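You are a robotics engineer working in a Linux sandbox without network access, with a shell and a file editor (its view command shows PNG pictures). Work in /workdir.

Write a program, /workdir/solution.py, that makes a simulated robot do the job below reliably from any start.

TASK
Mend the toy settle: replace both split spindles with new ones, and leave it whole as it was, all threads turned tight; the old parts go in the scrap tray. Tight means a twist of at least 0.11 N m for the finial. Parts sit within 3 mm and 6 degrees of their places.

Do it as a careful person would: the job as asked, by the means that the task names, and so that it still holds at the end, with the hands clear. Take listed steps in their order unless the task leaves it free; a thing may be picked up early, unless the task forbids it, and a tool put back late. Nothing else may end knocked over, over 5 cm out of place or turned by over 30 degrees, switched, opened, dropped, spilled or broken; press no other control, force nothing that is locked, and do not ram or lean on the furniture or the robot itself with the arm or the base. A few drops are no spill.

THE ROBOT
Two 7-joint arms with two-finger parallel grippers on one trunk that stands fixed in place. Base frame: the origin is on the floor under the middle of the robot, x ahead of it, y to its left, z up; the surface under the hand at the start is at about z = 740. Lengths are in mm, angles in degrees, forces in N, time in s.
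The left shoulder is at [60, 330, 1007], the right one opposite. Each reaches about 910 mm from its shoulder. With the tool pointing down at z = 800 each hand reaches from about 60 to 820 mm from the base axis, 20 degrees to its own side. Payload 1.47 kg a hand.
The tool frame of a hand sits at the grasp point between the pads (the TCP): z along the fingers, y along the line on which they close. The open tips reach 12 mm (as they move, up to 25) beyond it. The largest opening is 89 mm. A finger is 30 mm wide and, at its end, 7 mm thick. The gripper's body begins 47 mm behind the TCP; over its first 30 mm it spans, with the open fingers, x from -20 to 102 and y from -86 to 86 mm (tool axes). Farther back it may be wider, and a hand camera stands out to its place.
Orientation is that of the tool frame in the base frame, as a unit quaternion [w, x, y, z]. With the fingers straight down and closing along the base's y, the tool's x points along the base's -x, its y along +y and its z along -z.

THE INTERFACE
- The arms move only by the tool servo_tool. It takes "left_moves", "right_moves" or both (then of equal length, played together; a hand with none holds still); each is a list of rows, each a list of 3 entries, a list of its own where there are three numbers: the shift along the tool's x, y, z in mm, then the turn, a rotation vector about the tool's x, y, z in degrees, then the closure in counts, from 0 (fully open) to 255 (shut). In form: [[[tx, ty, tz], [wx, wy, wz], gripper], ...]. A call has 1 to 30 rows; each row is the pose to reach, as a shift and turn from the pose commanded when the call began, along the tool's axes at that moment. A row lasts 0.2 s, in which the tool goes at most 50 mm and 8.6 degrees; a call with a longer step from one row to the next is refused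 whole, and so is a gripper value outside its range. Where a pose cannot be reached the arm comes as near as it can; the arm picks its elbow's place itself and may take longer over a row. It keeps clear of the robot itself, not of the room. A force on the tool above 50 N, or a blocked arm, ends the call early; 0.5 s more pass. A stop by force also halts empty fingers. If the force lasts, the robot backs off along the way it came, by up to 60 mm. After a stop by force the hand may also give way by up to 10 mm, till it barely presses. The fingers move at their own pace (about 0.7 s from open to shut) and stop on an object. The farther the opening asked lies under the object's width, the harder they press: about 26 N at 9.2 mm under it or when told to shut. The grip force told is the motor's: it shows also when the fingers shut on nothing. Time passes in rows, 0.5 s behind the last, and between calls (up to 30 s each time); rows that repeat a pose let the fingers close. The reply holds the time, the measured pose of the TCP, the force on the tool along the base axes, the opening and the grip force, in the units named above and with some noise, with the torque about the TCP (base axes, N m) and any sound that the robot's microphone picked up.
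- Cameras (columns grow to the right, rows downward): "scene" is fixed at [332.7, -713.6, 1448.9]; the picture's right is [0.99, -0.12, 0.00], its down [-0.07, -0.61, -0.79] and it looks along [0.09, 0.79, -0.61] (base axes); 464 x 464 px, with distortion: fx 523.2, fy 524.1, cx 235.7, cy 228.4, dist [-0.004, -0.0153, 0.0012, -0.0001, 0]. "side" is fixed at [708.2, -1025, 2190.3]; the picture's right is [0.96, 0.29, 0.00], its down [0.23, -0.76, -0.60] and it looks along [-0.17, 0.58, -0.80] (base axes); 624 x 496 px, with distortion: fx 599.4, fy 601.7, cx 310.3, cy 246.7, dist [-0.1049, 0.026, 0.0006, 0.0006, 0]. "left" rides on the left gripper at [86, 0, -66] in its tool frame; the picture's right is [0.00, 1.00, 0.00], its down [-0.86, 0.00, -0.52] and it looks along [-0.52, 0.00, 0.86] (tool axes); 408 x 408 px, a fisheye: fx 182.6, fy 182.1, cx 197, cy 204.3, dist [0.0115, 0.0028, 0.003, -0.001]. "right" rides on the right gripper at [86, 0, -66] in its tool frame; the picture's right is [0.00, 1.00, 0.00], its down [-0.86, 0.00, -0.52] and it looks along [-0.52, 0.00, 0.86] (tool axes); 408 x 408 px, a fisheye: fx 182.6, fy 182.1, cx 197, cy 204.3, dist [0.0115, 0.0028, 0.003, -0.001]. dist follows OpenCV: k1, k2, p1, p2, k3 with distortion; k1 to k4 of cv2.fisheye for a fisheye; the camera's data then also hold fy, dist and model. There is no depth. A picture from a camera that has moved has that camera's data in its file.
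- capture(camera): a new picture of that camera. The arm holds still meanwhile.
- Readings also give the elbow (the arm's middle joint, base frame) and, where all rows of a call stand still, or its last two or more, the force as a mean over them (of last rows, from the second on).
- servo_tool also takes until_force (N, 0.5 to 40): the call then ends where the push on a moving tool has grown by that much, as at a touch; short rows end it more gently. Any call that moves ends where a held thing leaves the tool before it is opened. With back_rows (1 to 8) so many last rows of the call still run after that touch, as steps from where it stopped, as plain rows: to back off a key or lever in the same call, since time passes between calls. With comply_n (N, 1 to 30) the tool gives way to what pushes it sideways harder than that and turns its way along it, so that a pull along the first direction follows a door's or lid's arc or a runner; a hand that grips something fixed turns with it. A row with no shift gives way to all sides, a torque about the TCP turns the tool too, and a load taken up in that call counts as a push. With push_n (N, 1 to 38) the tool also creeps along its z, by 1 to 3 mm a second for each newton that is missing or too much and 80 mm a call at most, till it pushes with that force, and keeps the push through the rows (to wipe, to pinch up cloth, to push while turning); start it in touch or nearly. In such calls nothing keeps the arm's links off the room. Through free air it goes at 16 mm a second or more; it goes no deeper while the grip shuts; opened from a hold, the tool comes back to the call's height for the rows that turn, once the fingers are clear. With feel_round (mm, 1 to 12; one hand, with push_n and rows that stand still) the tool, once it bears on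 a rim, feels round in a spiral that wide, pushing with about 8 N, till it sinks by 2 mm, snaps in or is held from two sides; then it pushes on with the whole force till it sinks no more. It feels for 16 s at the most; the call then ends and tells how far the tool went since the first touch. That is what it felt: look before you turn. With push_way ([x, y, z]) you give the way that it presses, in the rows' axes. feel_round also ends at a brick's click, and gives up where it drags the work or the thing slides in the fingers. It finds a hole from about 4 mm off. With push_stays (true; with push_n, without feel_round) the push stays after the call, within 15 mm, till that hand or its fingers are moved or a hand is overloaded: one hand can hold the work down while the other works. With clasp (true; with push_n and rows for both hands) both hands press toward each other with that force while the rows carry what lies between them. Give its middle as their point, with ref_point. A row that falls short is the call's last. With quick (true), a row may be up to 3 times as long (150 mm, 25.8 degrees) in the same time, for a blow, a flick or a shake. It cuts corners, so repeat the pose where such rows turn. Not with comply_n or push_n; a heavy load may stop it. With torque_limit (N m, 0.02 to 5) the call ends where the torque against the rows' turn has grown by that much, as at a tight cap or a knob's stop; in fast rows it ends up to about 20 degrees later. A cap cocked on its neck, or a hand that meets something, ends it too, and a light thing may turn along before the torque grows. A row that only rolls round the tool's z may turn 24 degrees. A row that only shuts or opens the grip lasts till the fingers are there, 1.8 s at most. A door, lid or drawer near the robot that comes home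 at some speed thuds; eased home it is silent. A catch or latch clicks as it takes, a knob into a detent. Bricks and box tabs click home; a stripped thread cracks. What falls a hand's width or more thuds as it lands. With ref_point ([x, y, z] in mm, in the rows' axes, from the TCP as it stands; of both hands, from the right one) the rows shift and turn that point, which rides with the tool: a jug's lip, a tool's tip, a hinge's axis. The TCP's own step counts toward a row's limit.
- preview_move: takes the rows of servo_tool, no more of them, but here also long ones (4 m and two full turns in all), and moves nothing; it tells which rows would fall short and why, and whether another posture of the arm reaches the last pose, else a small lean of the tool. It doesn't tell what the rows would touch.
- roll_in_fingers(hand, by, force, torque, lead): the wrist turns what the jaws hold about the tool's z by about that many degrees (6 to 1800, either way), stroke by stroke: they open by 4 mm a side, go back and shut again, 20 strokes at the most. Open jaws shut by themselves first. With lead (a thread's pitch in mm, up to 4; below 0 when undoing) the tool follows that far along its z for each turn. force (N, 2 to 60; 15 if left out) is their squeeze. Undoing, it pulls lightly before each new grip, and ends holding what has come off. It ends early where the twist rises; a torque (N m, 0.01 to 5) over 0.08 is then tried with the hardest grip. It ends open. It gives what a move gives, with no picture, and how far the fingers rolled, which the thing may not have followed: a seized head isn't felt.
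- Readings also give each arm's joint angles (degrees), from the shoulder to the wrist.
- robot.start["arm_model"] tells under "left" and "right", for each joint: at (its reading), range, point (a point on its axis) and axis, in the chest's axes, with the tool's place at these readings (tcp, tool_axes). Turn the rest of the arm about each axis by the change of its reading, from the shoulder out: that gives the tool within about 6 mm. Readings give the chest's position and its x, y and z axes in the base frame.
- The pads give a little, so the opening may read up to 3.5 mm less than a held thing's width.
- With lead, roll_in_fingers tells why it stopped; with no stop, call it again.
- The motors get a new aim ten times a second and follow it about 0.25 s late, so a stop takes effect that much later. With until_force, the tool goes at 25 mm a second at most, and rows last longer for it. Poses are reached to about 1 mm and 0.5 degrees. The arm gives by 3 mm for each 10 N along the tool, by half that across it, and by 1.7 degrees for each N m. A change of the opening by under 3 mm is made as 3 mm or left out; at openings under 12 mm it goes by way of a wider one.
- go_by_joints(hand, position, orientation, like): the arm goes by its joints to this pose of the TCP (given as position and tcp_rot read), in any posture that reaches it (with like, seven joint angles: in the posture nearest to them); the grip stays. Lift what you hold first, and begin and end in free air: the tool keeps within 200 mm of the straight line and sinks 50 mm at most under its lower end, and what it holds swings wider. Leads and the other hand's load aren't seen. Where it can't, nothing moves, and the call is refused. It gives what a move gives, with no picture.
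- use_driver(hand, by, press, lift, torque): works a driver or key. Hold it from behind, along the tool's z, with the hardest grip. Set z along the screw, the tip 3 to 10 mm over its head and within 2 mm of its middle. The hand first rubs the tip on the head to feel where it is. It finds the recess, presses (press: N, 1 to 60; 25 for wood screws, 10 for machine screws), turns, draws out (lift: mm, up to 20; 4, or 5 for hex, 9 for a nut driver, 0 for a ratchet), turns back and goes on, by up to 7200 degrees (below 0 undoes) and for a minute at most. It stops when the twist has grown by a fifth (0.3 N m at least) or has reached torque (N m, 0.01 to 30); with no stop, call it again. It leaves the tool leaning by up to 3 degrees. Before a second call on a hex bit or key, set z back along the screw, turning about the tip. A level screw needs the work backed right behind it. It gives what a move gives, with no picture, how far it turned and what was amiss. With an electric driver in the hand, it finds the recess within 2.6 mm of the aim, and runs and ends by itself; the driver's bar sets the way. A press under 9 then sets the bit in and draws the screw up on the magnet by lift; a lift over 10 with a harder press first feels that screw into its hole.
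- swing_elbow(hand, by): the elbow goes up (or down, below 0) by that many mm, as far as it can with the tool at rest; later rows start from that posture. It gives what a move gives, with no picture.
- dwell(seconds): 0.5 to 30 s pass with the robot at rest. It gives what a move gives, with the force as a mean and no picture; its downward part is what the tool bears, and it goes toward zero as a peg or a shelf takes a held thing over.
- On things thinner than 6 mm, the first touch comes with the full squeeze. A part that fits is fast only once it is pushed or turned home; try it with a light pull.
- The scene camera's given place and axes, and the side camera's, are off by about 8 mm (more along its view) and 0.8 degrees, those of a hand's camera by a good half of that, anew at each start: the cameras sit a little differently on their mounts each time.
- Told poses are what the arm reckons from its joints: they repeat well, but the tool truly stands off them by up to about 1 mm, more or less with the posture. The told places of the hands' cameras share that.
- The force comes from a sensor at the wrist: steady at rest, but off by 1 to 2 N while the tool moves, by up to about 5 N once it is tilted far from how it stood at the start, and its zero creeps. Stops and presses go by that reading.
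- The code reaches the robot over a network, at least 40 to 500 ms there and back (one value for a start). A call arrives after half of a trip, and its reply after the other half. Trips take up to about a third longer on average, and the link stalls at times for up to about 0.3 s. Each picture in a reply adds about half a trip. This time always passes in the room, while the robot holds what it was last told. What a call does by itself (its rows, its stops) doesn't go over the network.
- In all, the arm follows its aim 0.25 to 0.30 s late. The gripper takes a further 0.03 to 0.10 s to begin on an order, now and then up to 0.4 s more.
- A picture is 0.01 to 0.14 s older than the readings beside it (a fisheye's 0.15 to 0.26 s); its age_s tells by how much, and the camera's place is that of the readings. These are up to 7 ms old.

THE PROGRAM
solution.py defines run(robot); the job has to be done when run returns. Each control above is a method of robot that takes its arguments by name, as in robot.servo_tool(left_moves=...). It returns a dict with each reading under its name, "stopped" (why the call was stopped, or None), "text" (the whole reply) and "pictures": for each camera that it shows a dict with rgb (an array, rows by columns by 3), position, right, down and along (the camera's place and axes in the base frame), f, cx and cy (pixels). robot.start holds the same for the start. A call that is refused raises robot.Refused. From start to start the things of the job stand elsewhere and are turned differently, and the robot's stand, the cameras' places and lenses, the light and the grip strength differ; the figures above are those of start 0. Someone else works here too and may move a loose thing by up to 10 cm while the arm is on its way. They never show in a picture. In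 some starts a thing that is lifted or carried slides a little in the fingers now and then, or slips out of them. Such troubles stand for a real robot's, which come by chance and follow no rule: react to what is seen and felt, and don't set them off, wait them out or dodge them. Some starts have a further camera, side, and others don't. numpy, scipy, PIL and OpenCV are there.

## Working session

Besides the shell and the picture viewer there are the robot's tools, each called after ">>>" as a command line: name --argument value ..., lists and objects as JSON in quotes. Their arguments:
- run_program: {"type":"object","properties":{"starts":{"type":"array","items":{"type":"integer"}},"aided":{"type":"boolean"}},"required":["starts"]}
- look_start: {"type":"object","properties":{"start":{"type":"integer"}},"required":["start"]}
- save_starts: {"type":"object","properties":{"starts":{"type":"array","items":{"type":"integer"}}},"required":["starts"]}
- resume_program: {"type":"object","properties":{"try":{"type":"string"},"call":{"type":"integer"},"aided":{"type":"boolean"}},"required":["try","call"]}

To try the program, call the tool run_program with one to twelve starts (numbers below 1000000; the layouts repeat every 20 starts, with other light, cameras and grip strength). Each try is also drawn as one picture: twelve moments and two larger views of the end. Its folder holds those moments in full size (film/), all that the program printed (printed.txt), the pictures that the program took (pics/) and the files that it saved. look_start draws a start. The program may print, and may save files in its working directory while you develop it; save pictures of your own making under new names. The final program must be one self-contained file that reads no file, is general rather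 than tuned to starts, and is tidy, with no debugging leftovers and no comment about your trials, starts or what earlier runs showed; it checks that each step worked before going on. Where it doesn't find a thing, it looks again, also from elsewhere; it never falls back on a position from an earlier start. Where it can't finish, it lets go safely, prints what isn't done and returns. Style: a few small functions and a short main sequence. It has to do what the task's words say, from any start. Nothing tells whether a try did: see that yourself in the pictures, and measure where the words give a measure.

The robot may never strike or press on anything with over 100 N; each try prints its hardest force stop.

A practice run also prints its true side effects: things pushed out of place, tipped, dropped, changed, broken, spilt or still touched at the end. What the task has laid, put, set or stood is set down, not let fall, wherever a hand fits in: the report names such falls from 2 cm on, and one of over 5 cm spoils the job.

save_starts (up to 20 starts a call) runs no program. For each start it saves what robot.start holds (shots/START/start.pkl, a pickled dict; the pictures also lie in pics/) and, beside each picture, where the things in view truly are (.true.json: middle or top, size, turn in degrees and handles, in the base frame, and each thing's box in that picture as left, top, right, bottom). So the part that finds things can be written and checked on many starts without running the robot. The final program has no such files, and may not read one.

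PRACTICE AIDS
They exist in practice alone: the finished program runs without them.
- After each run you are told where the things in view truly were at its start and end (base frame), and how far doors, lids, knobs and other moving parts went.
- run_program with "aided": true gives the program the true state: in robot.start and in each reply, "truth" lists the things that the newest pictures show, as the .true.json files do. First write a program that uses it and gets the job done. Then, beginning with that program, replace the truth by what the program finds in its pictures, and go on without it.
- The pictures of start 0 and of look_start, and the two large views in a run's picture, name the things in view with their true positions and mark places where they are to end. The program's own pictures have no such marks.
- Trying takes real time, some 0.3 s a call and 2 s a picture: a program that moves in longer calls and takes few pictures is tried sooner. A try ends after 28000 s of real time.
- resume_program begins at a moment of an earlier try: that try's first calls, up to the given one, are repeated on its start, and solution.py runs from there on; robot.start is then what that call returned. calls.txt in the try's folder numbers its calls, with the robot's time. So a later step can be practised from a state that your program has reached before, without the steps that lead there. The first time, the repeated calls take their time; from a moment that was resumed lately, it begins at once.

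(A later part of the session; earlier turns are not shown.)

```bash
cd /workdir; cat dev/vision.py; cat dev/debug.py; cat dev/vt.py; cat dev/t1.py
```

```text
# ---------------------------------------------------------------- shapes

class Prism:
    """An upright block with rounded corners (front radius, back radius); top may be a function of y."""

    def __init__(self, paint, depth, length, radii, bottom, top, at=(0, 0, 0)):
        self.paint, self.at, self.bottom = paint, vec(*at), bottom
        ring = []
        for quarter, (sx, sy) in enumerate(((1, 1), (-1, 1), (-1, -1), (1, -1))):
            radius = radii[sx > 0]
            for angle in np.radians(quarter * 90 + np.linspace(0, 90, 7)):
                ring.append((sx * (depth / 2 - radius) + radius * np.cos(angle),
                             sy * (length / 2 - radius) + radius * np.sin(angle)))
        ring = np.array(ring + ring[:1])
        run = np.r_[0, np.cumsum(np.linalg.norm(np.diff(ring, axis=0), axis=1))]
        marks = np.arange(1, run[-1] - 1, 2.0)

        def rim(s):
            x, y = np.interp(s, run, ring[:, 0]), np.interp(s, run, ring[:, 1])
            return np.c_[x, y, top(y) if callable(top) else np.full(len(s), top)]

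        self.rim, self.along = rim(marks), unit(rim(marks + 0.3) - rim(marks - 0.3))

    def outline(self, eye):
        """Silhouette points and their outward normals, as seen from an eye above."""
        points, along = self.rim.copy(), self.along.copy()
        facing = np.sum(np.cross(along, UP) * (eye - points), axis=1) > 0
        points[facing, 2], along[facing, 2] = self.bottom, 0
        return points, unit(np.cross(along, eye - points))


class Lathe:
    """A turned part, from its profile of (height, radius)."""

    def __init__(self, paint, profile, at=(0, 0, 0)):
        self.paint, self.at = paint, vec(*at)
        self.profile = np.array(profile, float)
        run = np.r_[0, np.cumsum(np.linalg.norm(np.diff(self.profile, axis=0), axis=1))]
        marks = np.arange(0, run[-1], 0.02)
        z, r = (gaussian_filter1d(np.interp(marks, run, self.profile[:, i]), 15) for i in (0, 1))
        self.z, self.r, self.slope = z, r, unit(np.c_[np.gradient(z), -np.gradient(r)])

    def outline(self, eye):
        away, towards = np.hypot(eye[0], eye[1]) + 1e-6, np.arctan2(eye[1], eye[0])
        cosine = (self.slope[:, 0] * self.r - self.slope[:, 1] * (eye[2] - self.z)) / (self.slope[:, 0] * away + 1e-9)
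        keep = np.flatnonzero(np.abs(cosine) < 1)
        if len(keep) == 0:
            return np.zeros((0, 3)), np.zeros((0, 3))
        side = np.arccos(cosine[keep])
        run = np.r_[0, np.cumsum(np.hypot(np.diff(self.z[keep]), np.diff(side) * self.r[keep][1:]))]
        picks = np.unique(run.astype(int), return_index=True)[1]
        keep, angle = np.tile(keep[picks], 2), np.r_[towards + side[picks], towards - side[picks]]
        radial = np.c_[np.cos(angle), np.sin(angle), 0 * angle]
        points = radial * self.r[keep, None] + UP * self.z[keep, None]
        normals = radial * self.slope[keep, :1] + UP * self.slope[keep, 1:]
        ray = points[:, None] + unit(eye - points)[:, None] * np.linspace(-90, 90, 121)[:, None]
        body = np.interp(ray[..., 2], self.profile[:, 0], self.profile[:, 1], left=0, right=0)
        clear = np.all(np.hypot(ray[..., 0], ray[..., 1]) > body - 0.3, axis=1)
        return points[clear], normals[clear]


def unit(a):
    return a / (np.linalg.norm(a, axis=-1, keepdims=True) + 1e-12)


def rail_top(y):
    return 26 + 7 * (1 + np.cos(np.pi * np.clip(y / 88, -1, 1)))


TABLE = 740.0
SEAT_TOP, RAIL_FOOT, FINIAL_FOOT, STUD_TOP = 88.0, 168.0, 194.0, 203.0
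BACK, POST, HOLES = 36.0, 108.0, (-72.0, -36.0, 0.0, 36.0, 72.0)
TENON, SPINDLE_LENGTH = 15.0, 109.0
SEAT = [Prism("green", 110, 250, (20, 6), 68, SEAT_TOP)]
RAIL = [Prism("green", 24, 250, (0.1, 0.1), 0, rail_top)]
SETTLE = SEAT + [Prism("green", 24, 250, (0.1, 0.1), 0, rail_top, at=(BACK, 0, RAIL_FOOT))]
BLOCK = [Prism("wood", 56, 110, (2, 2), 0, 26)]
TRAY = [Prism("red", 160, 100, (4, 4), 0, 30)]
HALF_SPINDLE = [(0, 0), (0.01, 2), (5, 4), (15, 4), (15.01, 7), (17, 7), (21, 5), (24.5, 6.5), (28, 5), (40, 6.6), (48, 7.3)]
SPINDLE = [Lathe("cream", HALF_SPINDLE + [(54.5, 7.45)] + [(SPINDLE_LENGTH - z, r) for z, r in HALF_SPINDLE[::-1]])]
FINIAL = [Lathe("cream", [(0, 0), (0.01, 10.3), (3, 10.3), (6, 7.5), (9, 7.5), (13, 12.4), (24, 12.4), (28, 7), (32, 0)])]


# ---------------------------------------------------------------- pictures

class View:
    """One picture of a hand's camera, with its colours told relative to the table's."""

    def __init__(self, hand, picture):
        self.hand, self.picture = hand, picture
        self.tool = hand.pose()
        rgb = picture["rgb"].astype(np.float32)
        self.rgb = rgb / table_colour(rgb)
        smooth = cv2.GaussianBlur(self.rgb, (0, 0), 0.7) + 0.02
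        red, blue = np.log(smooth[..., 0] / smooth[..., 1]), np.log(smooth[..., 2] / smooth[..., 1])
        light = smooth.mean(axis=2)
        self.paints = {name: mask.astype(np.float32) for name, mask in {
            "green": (red < -0.2) & (blue < -0.04) & (blue > 1.3 * red) & (light > 0.12),
            "red": (red > 0.55) & (blue > -0.3) & (light > 0.1),
            "wood": (red > 0.11) & (red < 0.5) & (blue < -0.2) & (blue > -0.7) & (light > 0.3),
            "brown": (red > 0.22) & (blue < -0.12) & (light > 0.1) & (light < 0.62),
            "cream": (red > -0.17) & (red < 0.16) & (blue > -0.4) & (light > 0.36),
            "dark": light < 0.12}.items()}

    def frame(self):
        p = self.picture
        axes = np.array([p["right"], p["down"], p["along"]], float).T
        return vec(*p["position"]) + axes @ self.hand.mount[:3], axes @ turn(self.hand.mount[3:])

    def pixels(self, points):
        p, (eye, axes) = self.picture, self.frame()
        x, y, z = np.moveaxis((points - eye) @ axes, -1, 0)
        radius = np.hypot(x, y) + 1e-9
        angle = np.arctan2(radius, z)
        scale = angle * np.polyval([*p["dist"][3::-1], 1], angle ** 2) / radius
        scale = np.where(angle < np.radians(62), scale, 1e6)
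        return (p["cx"] + p["f"] * x * scale).astype(np.float32), (p["cy"] + p["fy"] * y * scale).astype(np.float32)

    def sample(self, image, points):
        """The image's values at a 2-d array of points in the room; NaN outside the picture."""
        return cv2.remap(image, *self.pixels(points), cv2.INTER_LINEAR, borderValue=(np.nan,) * 3)

    def edges(self, paint, points, normals, reach):
        """For each silhouette point: how many pixels outward the paint's edge lies, and how clear it is."""
        steps = np.arange(-reach - 2, reach + 2.1, 0.5)
        pixel = np.linalg.norm(points - self.frame()[0], axis=1) / self.picture["f"]
        lines = points[:, None] + (normals * pixel[:, None])[:, None] * steps[:, None]
        rgb, painted = self.sample(self.rgb, lines), self.sample(self.paints[paint], lines)
        seen = ~np.isnan(painted).any(axis=1)
        rgb, painted = gaussian_filter1d(np.nan_to_num(rgb), 1.2, axis=1), np.nan_to_num(painted)
        slope = rgb[:, 5:-3] - rgb[:, 3:-5]
        level = slope.mean(axis=2)
        strength = np.sqrt(level ** 2 + 6 * np.sum((slope - level[..., None]) ** 2, axis=2))
        fitting = painted[:, :-8] * (1 - painted[:, 8:]) * seen[:, None]
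        peak = np.zeros_like(strength)
        peak[:, 1:-1] = (strength[:, 1:-1] >= strength[:, :-2]) & (strength[:, 1:-1] > strength[:, 2:])
        score = peak * fitting * np.minimum(strength / 0.08, 1) * (1 - 0.3 * np.abs(steps[4:-4]) / reach)
        rows, best = np.arange(len(points)), np.clip(score.argmax(axis=1), 1, score.shape[1] - 2)
        before, at, after = (strength[rows, best + i] for i in (-1, 0, 1))
        offset = steps[4:-4][best] + 0.25 * np.clip((before - after) / (before - 2 * at + after - 1e-9), -1, 1)
        return offset, score[rows, best] > 0.4, seen


def table_colour(rgb):
    """The commonest bright and nearly grey colour in the upper part of a hand's picture."""
    pixels = cv2.blur(rgb, (3, 3))[:280:3, ::3].reshape(-1, 3) + 1
    tint = np.log(pixels[:, [0, 2]] / pixels[:, 1:2])
    chosen = (pixels[:, 1] > 70) & (pixels.max(axis=1) < 252) & (np.abs(tint - (0.05, -0.13)).max(axis=1) < 0.2)
    if chosen.sum() < 100:
        return vec(200, 190, 165).astype(np.float32)
    for width in (0.1, 0.05):
        chosen &= np.abs(tint - np.median(tint[chosen], axis=0)).max(axis=1) < width
    light = np.percentile(pixels[chosen, 1], 70)
    red, blue = np.exp(np.median(tint[chosen], axis=0))
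    return (light * vec(red, 1, blue)).astype(np.float32)


def equations(view, shape, pose, reach):
    """Edge offsets in pixels, and how a move of the body or of the camera would change the silhouette."""
    (place, axes), (eye, camera) = pose, view.frame()
    rows, count = [], 0
    for part in shape:
        points, normals = part.outline(axes.T @ (eye - place) - part.at)
        if len(points) == 0:
            continue
        points = points + part.at
        room, outward = place + points @ axes.T, normals @ axes.T
        offset, found, seen = view.edges(part.paint, room, outward, reach)
        gain = view.picture["f"] / np.linalg.norm(room - eye, axis=1, keepdims=True)
        ray, across = (room - eye) @ camera, outward @ camera
        rows.append(np.c_[offset, gain * normals, gain * np.radians(np.cross(points, normals)),
                          -gain * across, gain * np.radians(np.cross(across, ray))][found])
        count += seen.sum()
    return (np.vstack(rows) if rows else np.zeros((0, 13))), count


def fit(shape, pose, views, slack, reaches=(7, 5, 3, 2, 2), calibrate=False):
    """Lays a shape's silhouette on the pictures' edges.

    slack is the expected error of the pose: shifts and turns along the body's axes, 0 for what is known.
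    Returns the pose and the share of the silhouette that the pictures bear out.
    """
    moved, share = np.zeros(6), 0.0
    hand = views[0].hand
    spread = np.r_[slack, vec(4, 4, 4, 0.5, 0.5, 0.5) * calibrate] + 1e-6
    for reach in reaches:
        found = [equations(view, shape, pose, reach) for view in views]
        rows = np.vstack([f[0] for f in found])
        if len(rows) < 8:
            return pose, 0.0
        offset, slopes, left = rows[:, 0], rows[:, 1:] * spread, rows[:, 0]
        prior = np.r_[moved, hand.mount * calibrate] / spread
        for scale in reach * vec(1, 0.6, 0.4, 0.25, 0.2):
            weighted = slopes.T / (1 + (left / scale) ** 2) ** 2
            change = np.linalg.solve(weighted @ slopes + np.eye(12), weighted @ offset - prior)
            left = offset - slopes @ change
        change *= spread
        moved += change[:6]
        hand.mount = hand.mount + change[6:]
        pose = pose[0] + pose[1] @ change[:3], pose[1] @ turn(change[3:6])
        share = np.sum(np.abs(left) < 0.8) / max(sum(f[1] for f in found), 1)
    return pose, share


def candidates(view, paint, height, size, around, span, yaws, count=4):
    """Poses on the table where a rectangle of this paint, size and height shows in the picture."""
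    cell = 3.0
    grid = np.arange(-span - max(size) / 2 - 15, span + max(size) / 2 + 15, cell)
    x, y = np.meshgrid(around[0] + grid, around[1] + grid, indexing="ij")
    plan = np.nan_to_num(view.sample(view.paints[paint], np.dstack([x, y, 0 * x + TABLE + height])))
    half = int((np.hypot(*size) / 2 + 15) / cell)
    u, v = np.mgrid[-half:half + 1, -half:half + 1] * cell
    scores = []
    for yaw in yaws:
        local = np.dstack([u, v, 0 * u]) @ turn([0, 0, yaw])
        beyond = np.max(np.abs(local[..., :2]) - np.divide(size, 2), axis=2)
        inside, ring = beyond < -1, (beyond > 3) & (beyond < 15)
        scores.append(cv2.filter2D(plan, -1, inside / inside.sum() - 0.7 * ring / ring.sum(),
                                   borderType=cv2.BORDER_CONSTANT))
    best, which = np.max(scores, axis=0), np.argmax(scores, axis=0)
    poses = []
    for _ in range(count):
        i = np.unravel_index(best.argmax(), best.shape)
        if best[i] < 0.3:
            break
        poses.append((vec(x[i], y[i], TABLE), turn([0, 0, yaws[which[i]]])))
        best[np.hypot(x - x[i], y - y[i]) < 25] = 0
    return poses

import time as _time, pickle as _pickle
class Guard:
    """development wrapper: watchdog, log, saved pictures"""
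    def __init__(s,robot,calls=500,secs=1200):
        s._r=robot; s._n=0; s._t0=_time.time(); s._calls=calls; s._secs=secs; s.Refused=robot.Refused; s.k=0; s.tag=''
        s.start=dict(robot.start)
        if 'left_position' not in s.start: s.start.update(robot.dwell(seconds=0.5))
        if 'arm_model' not in s.start: s.start['arm_model']={'left':{'point':[[60,330,0]]},'right':{'point':[[60,-330,0]]}}
        s.last=s.start; s.log=open('log.txt','w')
    def __getattr__(s,name):
        f=getattr(s._r,name)
        def call(**k):
            s._n+=1
            if s._n>s._calls or _time.time()-s._t0>s._secs: raise SystemExit('watchdog')
            rep=f(**k)
            if name=='capture':
                _pickle.dump({'pic':rep['pictures'][k['camera']],'cam':k['camera'],'truth':rep.get('truth'),'read':{a:b for a,b in s.last.items() if a!='pictures'}},open(f'snap_{s.k:03d}_{s.tag}.pkl','wb'))
                s.log.write(f'{s._n} capture {k["camera"]} snap_{s.k:03d}_{s.tag}\n'); s.k+=1; s.truth=rep.get('truth')
            elif 'left_position' in rep:
                s.last=rep
                for h in ('left','right'):
                    if h+'_moves' in k or k.get('hand')==h or name=='dwell':
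                        extra=' | '.join(l for l in rep['text'].split('\n') if not any(l.startswith(x) for x in('left_','right_','chest','t:','left joints allow','right joints allow')))
                        opts={a:b for a,b in k.items() if not a.endswith('_moves') and a!='hand'}
                        s.log.write(f"{s._n} {name[:5]} {opts or ''} t={rep['t']} rt={_time.time()-s._t0:.0f} {h[0]} {rep[h+'_position']} q{rep[h+'_tcp_rot']} F{rep[h+'_ft_force']} T{rep[h+'_ft_torque']} w{rep[h+'_gripper_width']}/{rep[h+'_finger_force']} el{rep[h+'_elbow']} J{rep[h+'_joint angles']} {extra}\n")
            s.log.flush()
            return rep
        return call
def snap(robot,cam,tag):
    robot.tag=tag; return robot.capture(camera=cam)
def tr(rep,name): return [t for t in rep['truth'] if t['name']==name]
def ptruth(rep,*names):
    print('   ','; '.join('%s %s %s %s'%(t['name'][:8],t['centre'],t['yaw'],t['tilt']) for t in rep['truth'] if t['name'] in names))
ALL=('finial','toy settle seat','crest rail','split spindle','cream spindle')
def settle_true(rep):
    P=np.array([t['centre'][:2] for t in rep['truth'] if 'spindle' in t['name'] and abs(t['centre'][2]-867)<2])
    s=tr(rep,'toy settle seat')[0]; yaw=s['yaw']+90
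    B=turn([0,0,yaw]); c=np.array(s['centre'][:2]+[0])+B@[36,0,0]
    k=np.round((P-c[:2])@B[:2,1]/36)*36
    c[:2]=np.mean(np.vstack([P-k[:,None]*B[:2,1],c[:2]]),0)
    return c,yaw,B
def show(h,tag=''):
    print(tag,'t',h.reply['t'],h.read('position'),'F',h.read('ft_force'),'T',h.read('ft_torque'),'w',h.read('gripper_width'),h.read('finger_force'),'el',h.read('elbow'),'J',h.read('joint angles'),(h.reply['stopped'] or '')[:60])
def hands(robot):
    L,R=Hand(robot,'left'),Hand(robot,'right')
    for h in (L,R): h.closure=255 if h.read('finger_force')>5 else closure_for(h.read('gripper_width'))
    return L,R
import pickle,glob,json,time
from PIL import Image, ImageDraw
exec(open('motion.py').read()+open('vision.py').read())
np.set_printoptions(precision=2,suppress=True,linewidth=200)
def load(f): return pickle.load(open(f,'rb'))
class FH:
    def __init__(s,side): s.side=side; s.mount=np.zeros(6); s.reply=None
    read=Hand.read; pose=Hand.pose
def view(f,hands):
    d=load(f); h=hands[d.get('cam','left')]; h.reply=d['read']; v=View(h,d['pic']); v.truth=d['truth']; v.name=f; return v
def overlay(v,items,S=3,crop=None,reach=2):
    im=Image.fromarray(v.picture['rgb']).resize((408*S,408*S),Image.BICUBIC); d=ImageDraw.Draw(im)
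    eye=v.frame()[0]
    for shape,(p,A) in items:
        for part in shape:
            pts,n=part.outline(A.T@(eye-p)-part.at)
            if not len(pts): continue
            room=p+(pts+part.at)@A.T; off,found,seen=v.edges(part.paint,room,n@A.T,reach)
            u,w=v.pixels(room)
            for a,b,o,f in zip(u,w,off,found):
                if abs(a)<1000 and abs(b)<1000:
                    c=(255,0,255) if not f else (0,0,255) if abs(o)<0.35 else (255,0,0) if o>0 else (0,255,255)
                    x,y=(a+.5)*S-.5,(b+.5)*S-.5; d.rectangle([x-.6,y-.6,x+.6,y+.6],fill=c)
    if crop: im=im.crop([c*S for c in crop])
    ImageDraw.Draw(im).text((3,3),getattr(v,'name','')[-34:],fill=(255,255,0))
    return im
def sheet(ims,cols,out='../v/a.png'):
    w=max(i.size[0] for i in ims);h=max(i.size[1] for i in ims); W=Image.new('RGB',(cols*w,((len(ims)+cols-1)//cols)*h))
    for i,im in enumerate(ims): W.paste(im,((i%cols)*w,(i//cols)*h))
    W.save(out)
def pp(pose): return np.r_[pose[0],turn_of(pose[1])]
FLAT=(30,30,0,0,0,10)
from vt import *
H={'left':FH('left'),'right':FH('right')}
V=[view(f,H) for f in sorted(glob.glob('../runs/002_start0/snap*'))[:5]]
pose=(vec(410,40,740),np.eye(3))
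t=time.time()
for i in range(2):
    pose,sh=fit(SETTLE,pose,V,FLAT,calibrate=True); print(pp(pose),sh,H['left'].mount,time.time()-t)
for v in V: q,s=fit(SETTLE,pose,[v],FLAT); print(pp(q),s)
sheet([overlay(v,[(SETTLE,pose)],crop=(0,60,340,340)) for v in (V[0],V[1],V[3],V[4])],2)
```

```bash
cd /workdir; cat dev/e5.py; cat dev/kin.py; cat dev/st1.py; cat dev/mont.py; cat dev/cam.py; ls runs/*; cat shots/0/pics/*left.true.json 2>/dev/null | head -100; ls shots/0 shots/0/pics
```

```text
def run(robot):
    r=Guard(robot,200,700); L,R=hands(r)
    print(L.yaw(),R.yaw())
    L.go([451,250,1050],attitude(90)); show(L)
    L.command('swing_elbow',by=100); show(L)
    L.go([444,42,1030],attitude(90)); show(L)
    c,yaw,B=settle_true(snap(r,'left','rail0')); print(c,yaw)
    L.go(c+[0,0,942],attitude(yaw+90),step=20,within=.5); snap(r,'left','rail1')
    L.shut(); show(L,'grip rail');  snap(r,'left','rail2')
    for dz in (3,8,16,25,60):
        L.go(c+[0,0,942+dz],step=4); show(L,'lift')
    ptruth(snap(r,'left','rail3'),*ALL)
    R.go([370,-170,960],attitude(0)); snap(r,'right','rail4')
    R.go([400,-250,1050],attitude(0))
    L.go([270,42,1000]); L.go([270,42,785]); L.touch([0,0,-25]); show(L,'set rail')
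    L.open(45); L.go([270,42,900]); ptruth(snap(r,'left','railparked'),*ALL)
    L.go([400,100,1030]); snap(r,'left','open')
    L.go([470,290,1050]); show(L)
    R.open(26)
    for n,y in enumerate((-72,36)):
        R.go([400,-30+y,1010],attitude(-180,0)); show(R)
        c,yaw,B=settle_true(snap(r,'right','old0')); print(c,yaw)
        A=attitude(yaw-180,-62); s=c+B@[0,y,0]+[0,0,872]
        R.go(s-A[:,2]*70+[0,0,20],A); show(R); snap(r,'right','old1')
        R.go(s-A[:,2]*50,A)
        R.go(s-A[:,2]*12,A,step=12,within=.5); snap(r,'right','old2')
        R.shut(); show(R,'grip')
        for dz in (3,5,8,24):
            R.shift([0,0,dz],step=4); show(R,'lift')
        ptruth(snap(r,'right','old3'),*ALL)
        if n==0: snap(r,'left','old3')
        R.shift([-40,0,70])
        R.go([517,-221,980],attitude(-180+15,10)); show(R); ptruth(snap(r,'right','old4'),'split spindle')
        q=np.array([517,-221,0])+turn([0,0,15])@[0,-16+32*n,0]
        R.go(q+[0,0,790]); R.touch([0,0,-30]); show(R,'set')
        ptruth(snap(r,'right','old5'),'split spindle')
        R.open(26); R.go(q+[0,0,900]); ptruth(snap(r,'right','old6'),'split spindle')
        R.go(q+[0,0,1010])
    R.go([400,-250,1050],attitude(-180))
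import numpy as np,pickle
from scipy.spatial.transform import Rotation as Rot
from scipy.optimize import least_squares
from lib1 import ori,rot
AM=pickle.load(open('../shots/0/start.pkl','rb'))['arm_model']
def fk(h,q):
    m=AM[h]; R=np.eye(3); t=np.zeros(3); pts=[]
    for i in range(7):
        p=R@np.array(m['point'][i])+t; a=R@np.array(m['axis'][i]); pts.append(p)
        Q=rot(a,q[i]-m['at'][i]); R=Q@R; t=Q@(t-p)+p
    o=np.array([0,0,1007])
    return R@np.array(m['tcp'])+t+o,R@np.array(m['tool_axes']).T,np.array(pts)+o
def ik(h,p,R,q0=None):
    q0=np.array(AM[h]['at'] if q0 is None else q0,float)
    def f(q):
        a,B,pts=fk(h,q)
        return np.r_[a-p,300*Rot.from_matrix(B.T@R).as_rotvec(),0.05*q[2]]
    q=least_squares(f,q0).x
    return q,np.linalg.norm(f(q)[:6]),fk(h,q)[2][3]
if __name__=='__main__':
    np.set_printoptions(precision=0,suppress=True)
    for h,p,y,pt in [('left',[446,148,966],0,0),('left',[446,248,966],0,0),('left',[446,40,940],90,0),('left',[270,40,772],90,0),('left',[370,140,772],90,0),('left',[546,40,940],90,0),
        ('left',[490,295,830],30,0),('left',[540,401,830],30,0),('left',[590,295,830],30,0),('left',[490,295,815],0,45),('left',[502,401,815],0,45),('left',[446,-32,880],0,45),('left',[546,-32,890],0,0),('left',[446,176,880],0,45),
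        ('right',[446,-32,880],0,45),('right',[446,176,880],0,45),('right',[496,176,880],0,45),('right',[546,76,880],0,45),('right',[517,-221,775],0,-45),('right',[674,-229,775],0,-45),('right',[674,-229,775],-180,45),('right',[606,-134,775],35,-45),
        ('right',[400,-130,900],70,20),('right',[400,-130,900],-90,-40),('right',[400,-130,900],-290,20),('right',[446,-68,966],0,0),('right',[446,32,966],0,0)]:
        q0=np.array(AM[h]['at']);q0[6]+=y*(1 if h=='left' else -1)
        q,e,el=ik(h,np.array(p),ori(y,pt),q0)
        print(h,p,y,pt,q,round(e,1),el)
from cam import *
import json,glob
np.set_printoptions(precision=2,suppress=True,linewidth=200)
def truth(s):
    T={}
    for f in sorted(glob.glob(f'../shots/{s}/pics/*.true.json')):
        for t in json.load(open(f))['things']: T[(t['name'],tuple(t.get('centre',t.get('top'))))]=t
    return list(T.values())
def samp(p,P):
    uv=project(p,np.array(P,float)); return cv2.getRectSubPix(cv2.GaussianBlur(p['rgb'].astype(np.float32),(0,0),0.7),(1,1),(float(uv[0]),float(uv[1])))[0,0]
if __name__=='__main__':
  for s in range(20):
    T=truth(s); st=load(f'../shots/{s}/start.pkl')['pictures']
    c=np.array([t for t in T if t['name']=='toy settle seat'][0]['centre'])
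    sp=np.mean([t['centre'] for t in T if t['name']=='cream spindle' and t['centre'][2]<820],0)
    tr=np.array([t for t in T if t['name']=='scrap'][0]['top'])
    for h in('left','right'):
        p=st[h]; tab=samp(p,[c[0]-130,c[1],740])
        f=lambda P:(lambda v:np.array([np.log(v[0]/v[1]),np.log(v[2]/v[1]),v.sum()/3]))((samp(p,P)+3)/(tab+3))
        print(s,h[0],tab.round(),'green',f([c[0]-20,c[1],828]),'block' if h=='left' else 'tray',f([sp[0]-15,sp[1],766]) if h=='left' else f(tr+[-35,0,0]),'fin',f([c[0]+36,c[1]+(108 if h=='left' else -108),958]),'shirt',f([c[0]+10,c[1]+400,770]) if h=='left' else '')
import sys,pickle,glob,numpy as np
from PIL import Image, ImageDraw
def mont(files,out,cols=3,size=660,crop=None):
    rows=(len(files)+cols-1)//cols
    W=Image.new('RGB',(cols*size,rows*size))
    for i,f in enumerate(files):
        im=Image.fromarray(pickle.load(open(f,'rb'))['pic']['rgb']) if f.endswith('pkl') else Image.open(f).convert('RGB')
        if crop: im=im.crop(crop)
        im=im.resize((size,int(size*im.size[1]/im.size[0])),Image.LANCZOS)
        ImageDraw.Draw(im).text((4,4),f[-40:],fill=(255,255,0))
        W.paste(im,((i%cols)*size,(i//cols)*size))
    W.save(out)
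if __name__=='__main__':
    cols=int(sys.argv[1]); size=int(sys.argv[2]); mont(sys.argv[3:],'v/m.png',cols,size)
import numpy as np, cv2, pickle
from PIL import Image, ImageDraw
def project(pic,P):
    P=np.asarray(P,float)
    d=P-np.asarray(pic['position'])
    x=d@np.asarray(pic['right']); y=d@np.asarray(pic['down']); z=d@np.asarray(pic['along'])
    k=pic['dist']
    if pic['model']=='fisheye':
        r=np.hypot(x,y)+1e-9; t=np.arctan2(r,z); t2=t*t
        s=t*(1+t2*(k[0]+t2*(k[1]+t2*(k[2]+t2*k[3]))))/r
        u,v=x*s,y*s
    else:
        x=x/z;y=y/z;r2=x*x+y*y; s=1+r2*(k[0]+r2*(k[1]+r2*k[4]))
        u=x*s+2*k[2]*x*y+k[3]*(r2+2*x*x); v=y*s+k[2]*(r2+2*y*y)+2*k[3]*x*y
    return np.stack([pic['f']*u+pic['cx'],pic['fy']*v+pic['cy']],-1)
def rect(pic,o,a,b,ra,rb,s=4):
    A,B=np.meshgrid(np.arange(ra[0],ra[1],np.sign(ra[1]-ra[0])/s),np.arange(rb[0],rb[1],np.sign(rb[1]-rb[0])/s))
    P=np.array(o,float)+A[...,None]*np.array(a,float)+B[...,None]*np.array(b,float)
    uv=project(pic,P).astype(np.float32)
    return cv2.remap(pic['rgb'],uv[...,0],uv[...,1],cv2.INTER_CUBIC)
def grid(im,ra,rb,s,step=10,gain=1.4):
    im=Image.fromarray(np.clip(im*gain,0,255).astype(np.uint8)); d=ImageDraw.Draw(im,'RGBA')
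    for a in range(int(min(ra))//step*step,int(max(ra))+1,step):
        x=abs(a-ra[0])*s
        if min(ra)<=a<=max(ra): d.line([x,0,x,im.size[1]],fill=(0,0,255,50)); d.text((x+1,0),str(a),fill=(255,0,0))
    for b in range(int(min(rb))//step*step,int(max(rb))+1,step):
        y=abs(b-rb[0])*s
        if min(rb)<=b<=max(rb): d.line([0,y,im.size[0],y],fill=(0,0,255,50)); d.text((0,y+1),str(b),fill=(255,0,0))
    return im
def load(f): return pickle.load(open(f,'rb'))
runs/002_start0:
calls.txt
film
film.png
pics
printed.txt
snap_00_top.pkl
snap_01_fin.pkl
snap_02_front.pkl
snap_03_front2.pkl
snap_04_front3.pkl
snap_05_block.pkl
snap_06_block2.pkl
snap_07_block3.pkl
snap_08_card.pkl
solution.py

runs/003_start0:
calls.txt
film
film.png
pics
printed.txt
snap_00_a.pkl
snap_01_roll.pkl
snap_02_roll.pkl
snap_03_roll.pkl
snap_04_roll.pkl
snap_05_s.pkl
solution.py

runs/004_start0:
calls.txt
film
film.png
pics
printed.txt
snap_00_roll.pkl
snap_01_roll.pkl
snap_02_roll.pkl
snap_03_up.pkl
snap_04_up.pkl
snap_05_s.pkl
snap_06_a.pkl
solution.py

runs/005_start0:
calls.txt
film
film.png
pics
printed.txt
snap_00_parked.pkl
snap_01_up.pkl
snap_02_parked.pkl
snap_03_rail0.pkl
snap_04_rail1.pkl
snap_05_rail2.pkl
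snap_06_rail3.pkl
snap_07_rail4.pkl
snap_08_rail5.pkl
solution.py

runs/006_start0:
calls.txt
film
film.png
printed.txt
snap_00_rail0.pkl
snap_01_rail1.pkl
snap_02_rail2.pkl
solution.py

runs/007_start0:
calls.txt
film
film.png
log.txt
pics
printed.txt
snap_000_rail0.pkl
snap_001_rail1.pkl
snap_002_rail2.pkl
snap_003_rail3.pkl
snap_004_rail4.pkl
snap_005_railparked.pkl
snap_006_open.pkl
snap_007_old0.pkl
snap_008_old1.pkl
snap_009_old2.pkl
snap_010_old3.pkl
snap_011_old3.pkl
snap_012_old4.pkl
snap_013_old5.pkl
snap_014_old6.pkl
snap_015_old0.pkl
snap_016_old1.pkl
snap_017_old2.pkl
snap_018_old3.pkl
snap_019_old4.pkl
snap_020_old5.pkl
snap_021_old6.pkl
solution.py
{"time_s": 0.0, "things": [{"name": "toy settle seat", "centre": [410.0, 40.0, 841.0], "size": [250.0, 110.0, 203.0], "yaw": -90.0, "tilt": 0, "foot_top_z": [740.0, 943.0], "box": [86, 143, 191, 198]}, {"name": "cream spindle", "centre": [446.0, 112.0, 867.0], "size": [15.0, 15.0, 109.0], "yaw": -90.0, "tilt": 0, "foot_top_z": [813.0, 922.0], "box": [162, 183, 172, 197]}, {"name": "cream spindle", "centre": [490.0, 295.0, 805.0], "size": [15.0, 15.0, 109.0], "yaw": -90.0, "tilt": 0, "foot_top_z": [751.0, 860.0], "box": [236, 189, 246, 209]}, {"name": "cream spindle", "centre": [446.0, 40.0, 867.0], "size": [15.0, 15.0, 109.0], "yaw": -90.0, "tilt": 0, "foot_top_z": [813.0, 922.0], "box": [130, 183, 143, 197]}, {"name": "cream spindle", "centre": [446.0, 4.0, 867.0], "size": [15.0, 15.0, 109.0], "yaw": -90.0, "tilt": 0, "foot_top_z": [813.0, 922.0], "box": [116, 183, 129, 197]}, {"name": "cream spindle", "centre": [490.0, 245.0, 805.0], "size": [15.0, 15.0, 109.0], "yaw": -90.0, "tilt": 0, "foot_top_z": [751.0, 860.0], "box": [218, 187, 226, 209]}, {"name": "crest rail", "centre": [446.0, 40.0, 928.0], "size": [250.0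, 24.0, 40.0], "yaw": -90.0, "tilt": 0, "foot_top_z": [908.0, 948.0], "box": [74, 197, 190, 219]}, {"name": "finial", "centre": [446.0, 148.0, 950.0], "size": [25.0, 25.0, 32.0], "yaw": -90.0, "tilt": 0, "foot_top_z": [934.0, 966.0], "box": [173, 204, 186, 223]}, {"name": "finial", "centre": [446.0, -68.0, 950.0], "size": [25.0, 25.0, 32.0], "yaw": -90.0, "tilt": 0, "foot_top_z": [934.0, 966.0], "box": [71, 204, 86, 220]}, {"name": "split spindle", "centre": [446.0, 76.0, 867.0], "size": [15.0, 15.0, 109.0], "yaw": -90.0, "tilt": 0, "foot_top_z": [813.0, 922.0], "box": [146, 183, 157, 197]}, {"name": "split spindle", "centre": [446.0, -32.0, 867.0], "size": [15.0, 15.0, 109.0], "yaw": -90.0, "tilt": 0, "foot_top_z": [813.0, 922.0], "box": [100, 184, 117, 198]}, {"name": "scrap", "top": [517.0, -221.0, 745.0], "size": [92.0, 152.0], "yaw": -75.0}, {"name": "stubby wax brush", "centre": [315.0, -300.0, 783.0], "size": [22.0, 22.0, 87.0], "yaw": -90.0, "tilt": 0, "foot_top_z": [740.0, 827.0], "box": [28, 137, 52, 153]}, {"name": "spindle block", "centre": [490.0, 270.0, 753.0], "size": [110.0, 56.0, 26.0], "yaw": -90.0, "tilt": 0, "foot_top_z": [740.0, 766.0], "box": [209, 178, 249, 200]}, {"name": "scrap tray", "centre": [517.0, -221.0, 755.0], "size": [100.0, 160.0, 30.0], "yaw": -75.0, "tilt": 0, "foot_top_z": [740.0, 770.0], "box": [57, 169, 99, 221]}]}shots/0:
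pics
start.pkl

shots/0/pics:
000_left.json
000_left.png
000_left.true.json
000_right.json
000_right.png
000_right.true.json
000_scene.json
000_scene.png
000_scene.true.json
000_side.json
000_side.png
000_side.true.json
```

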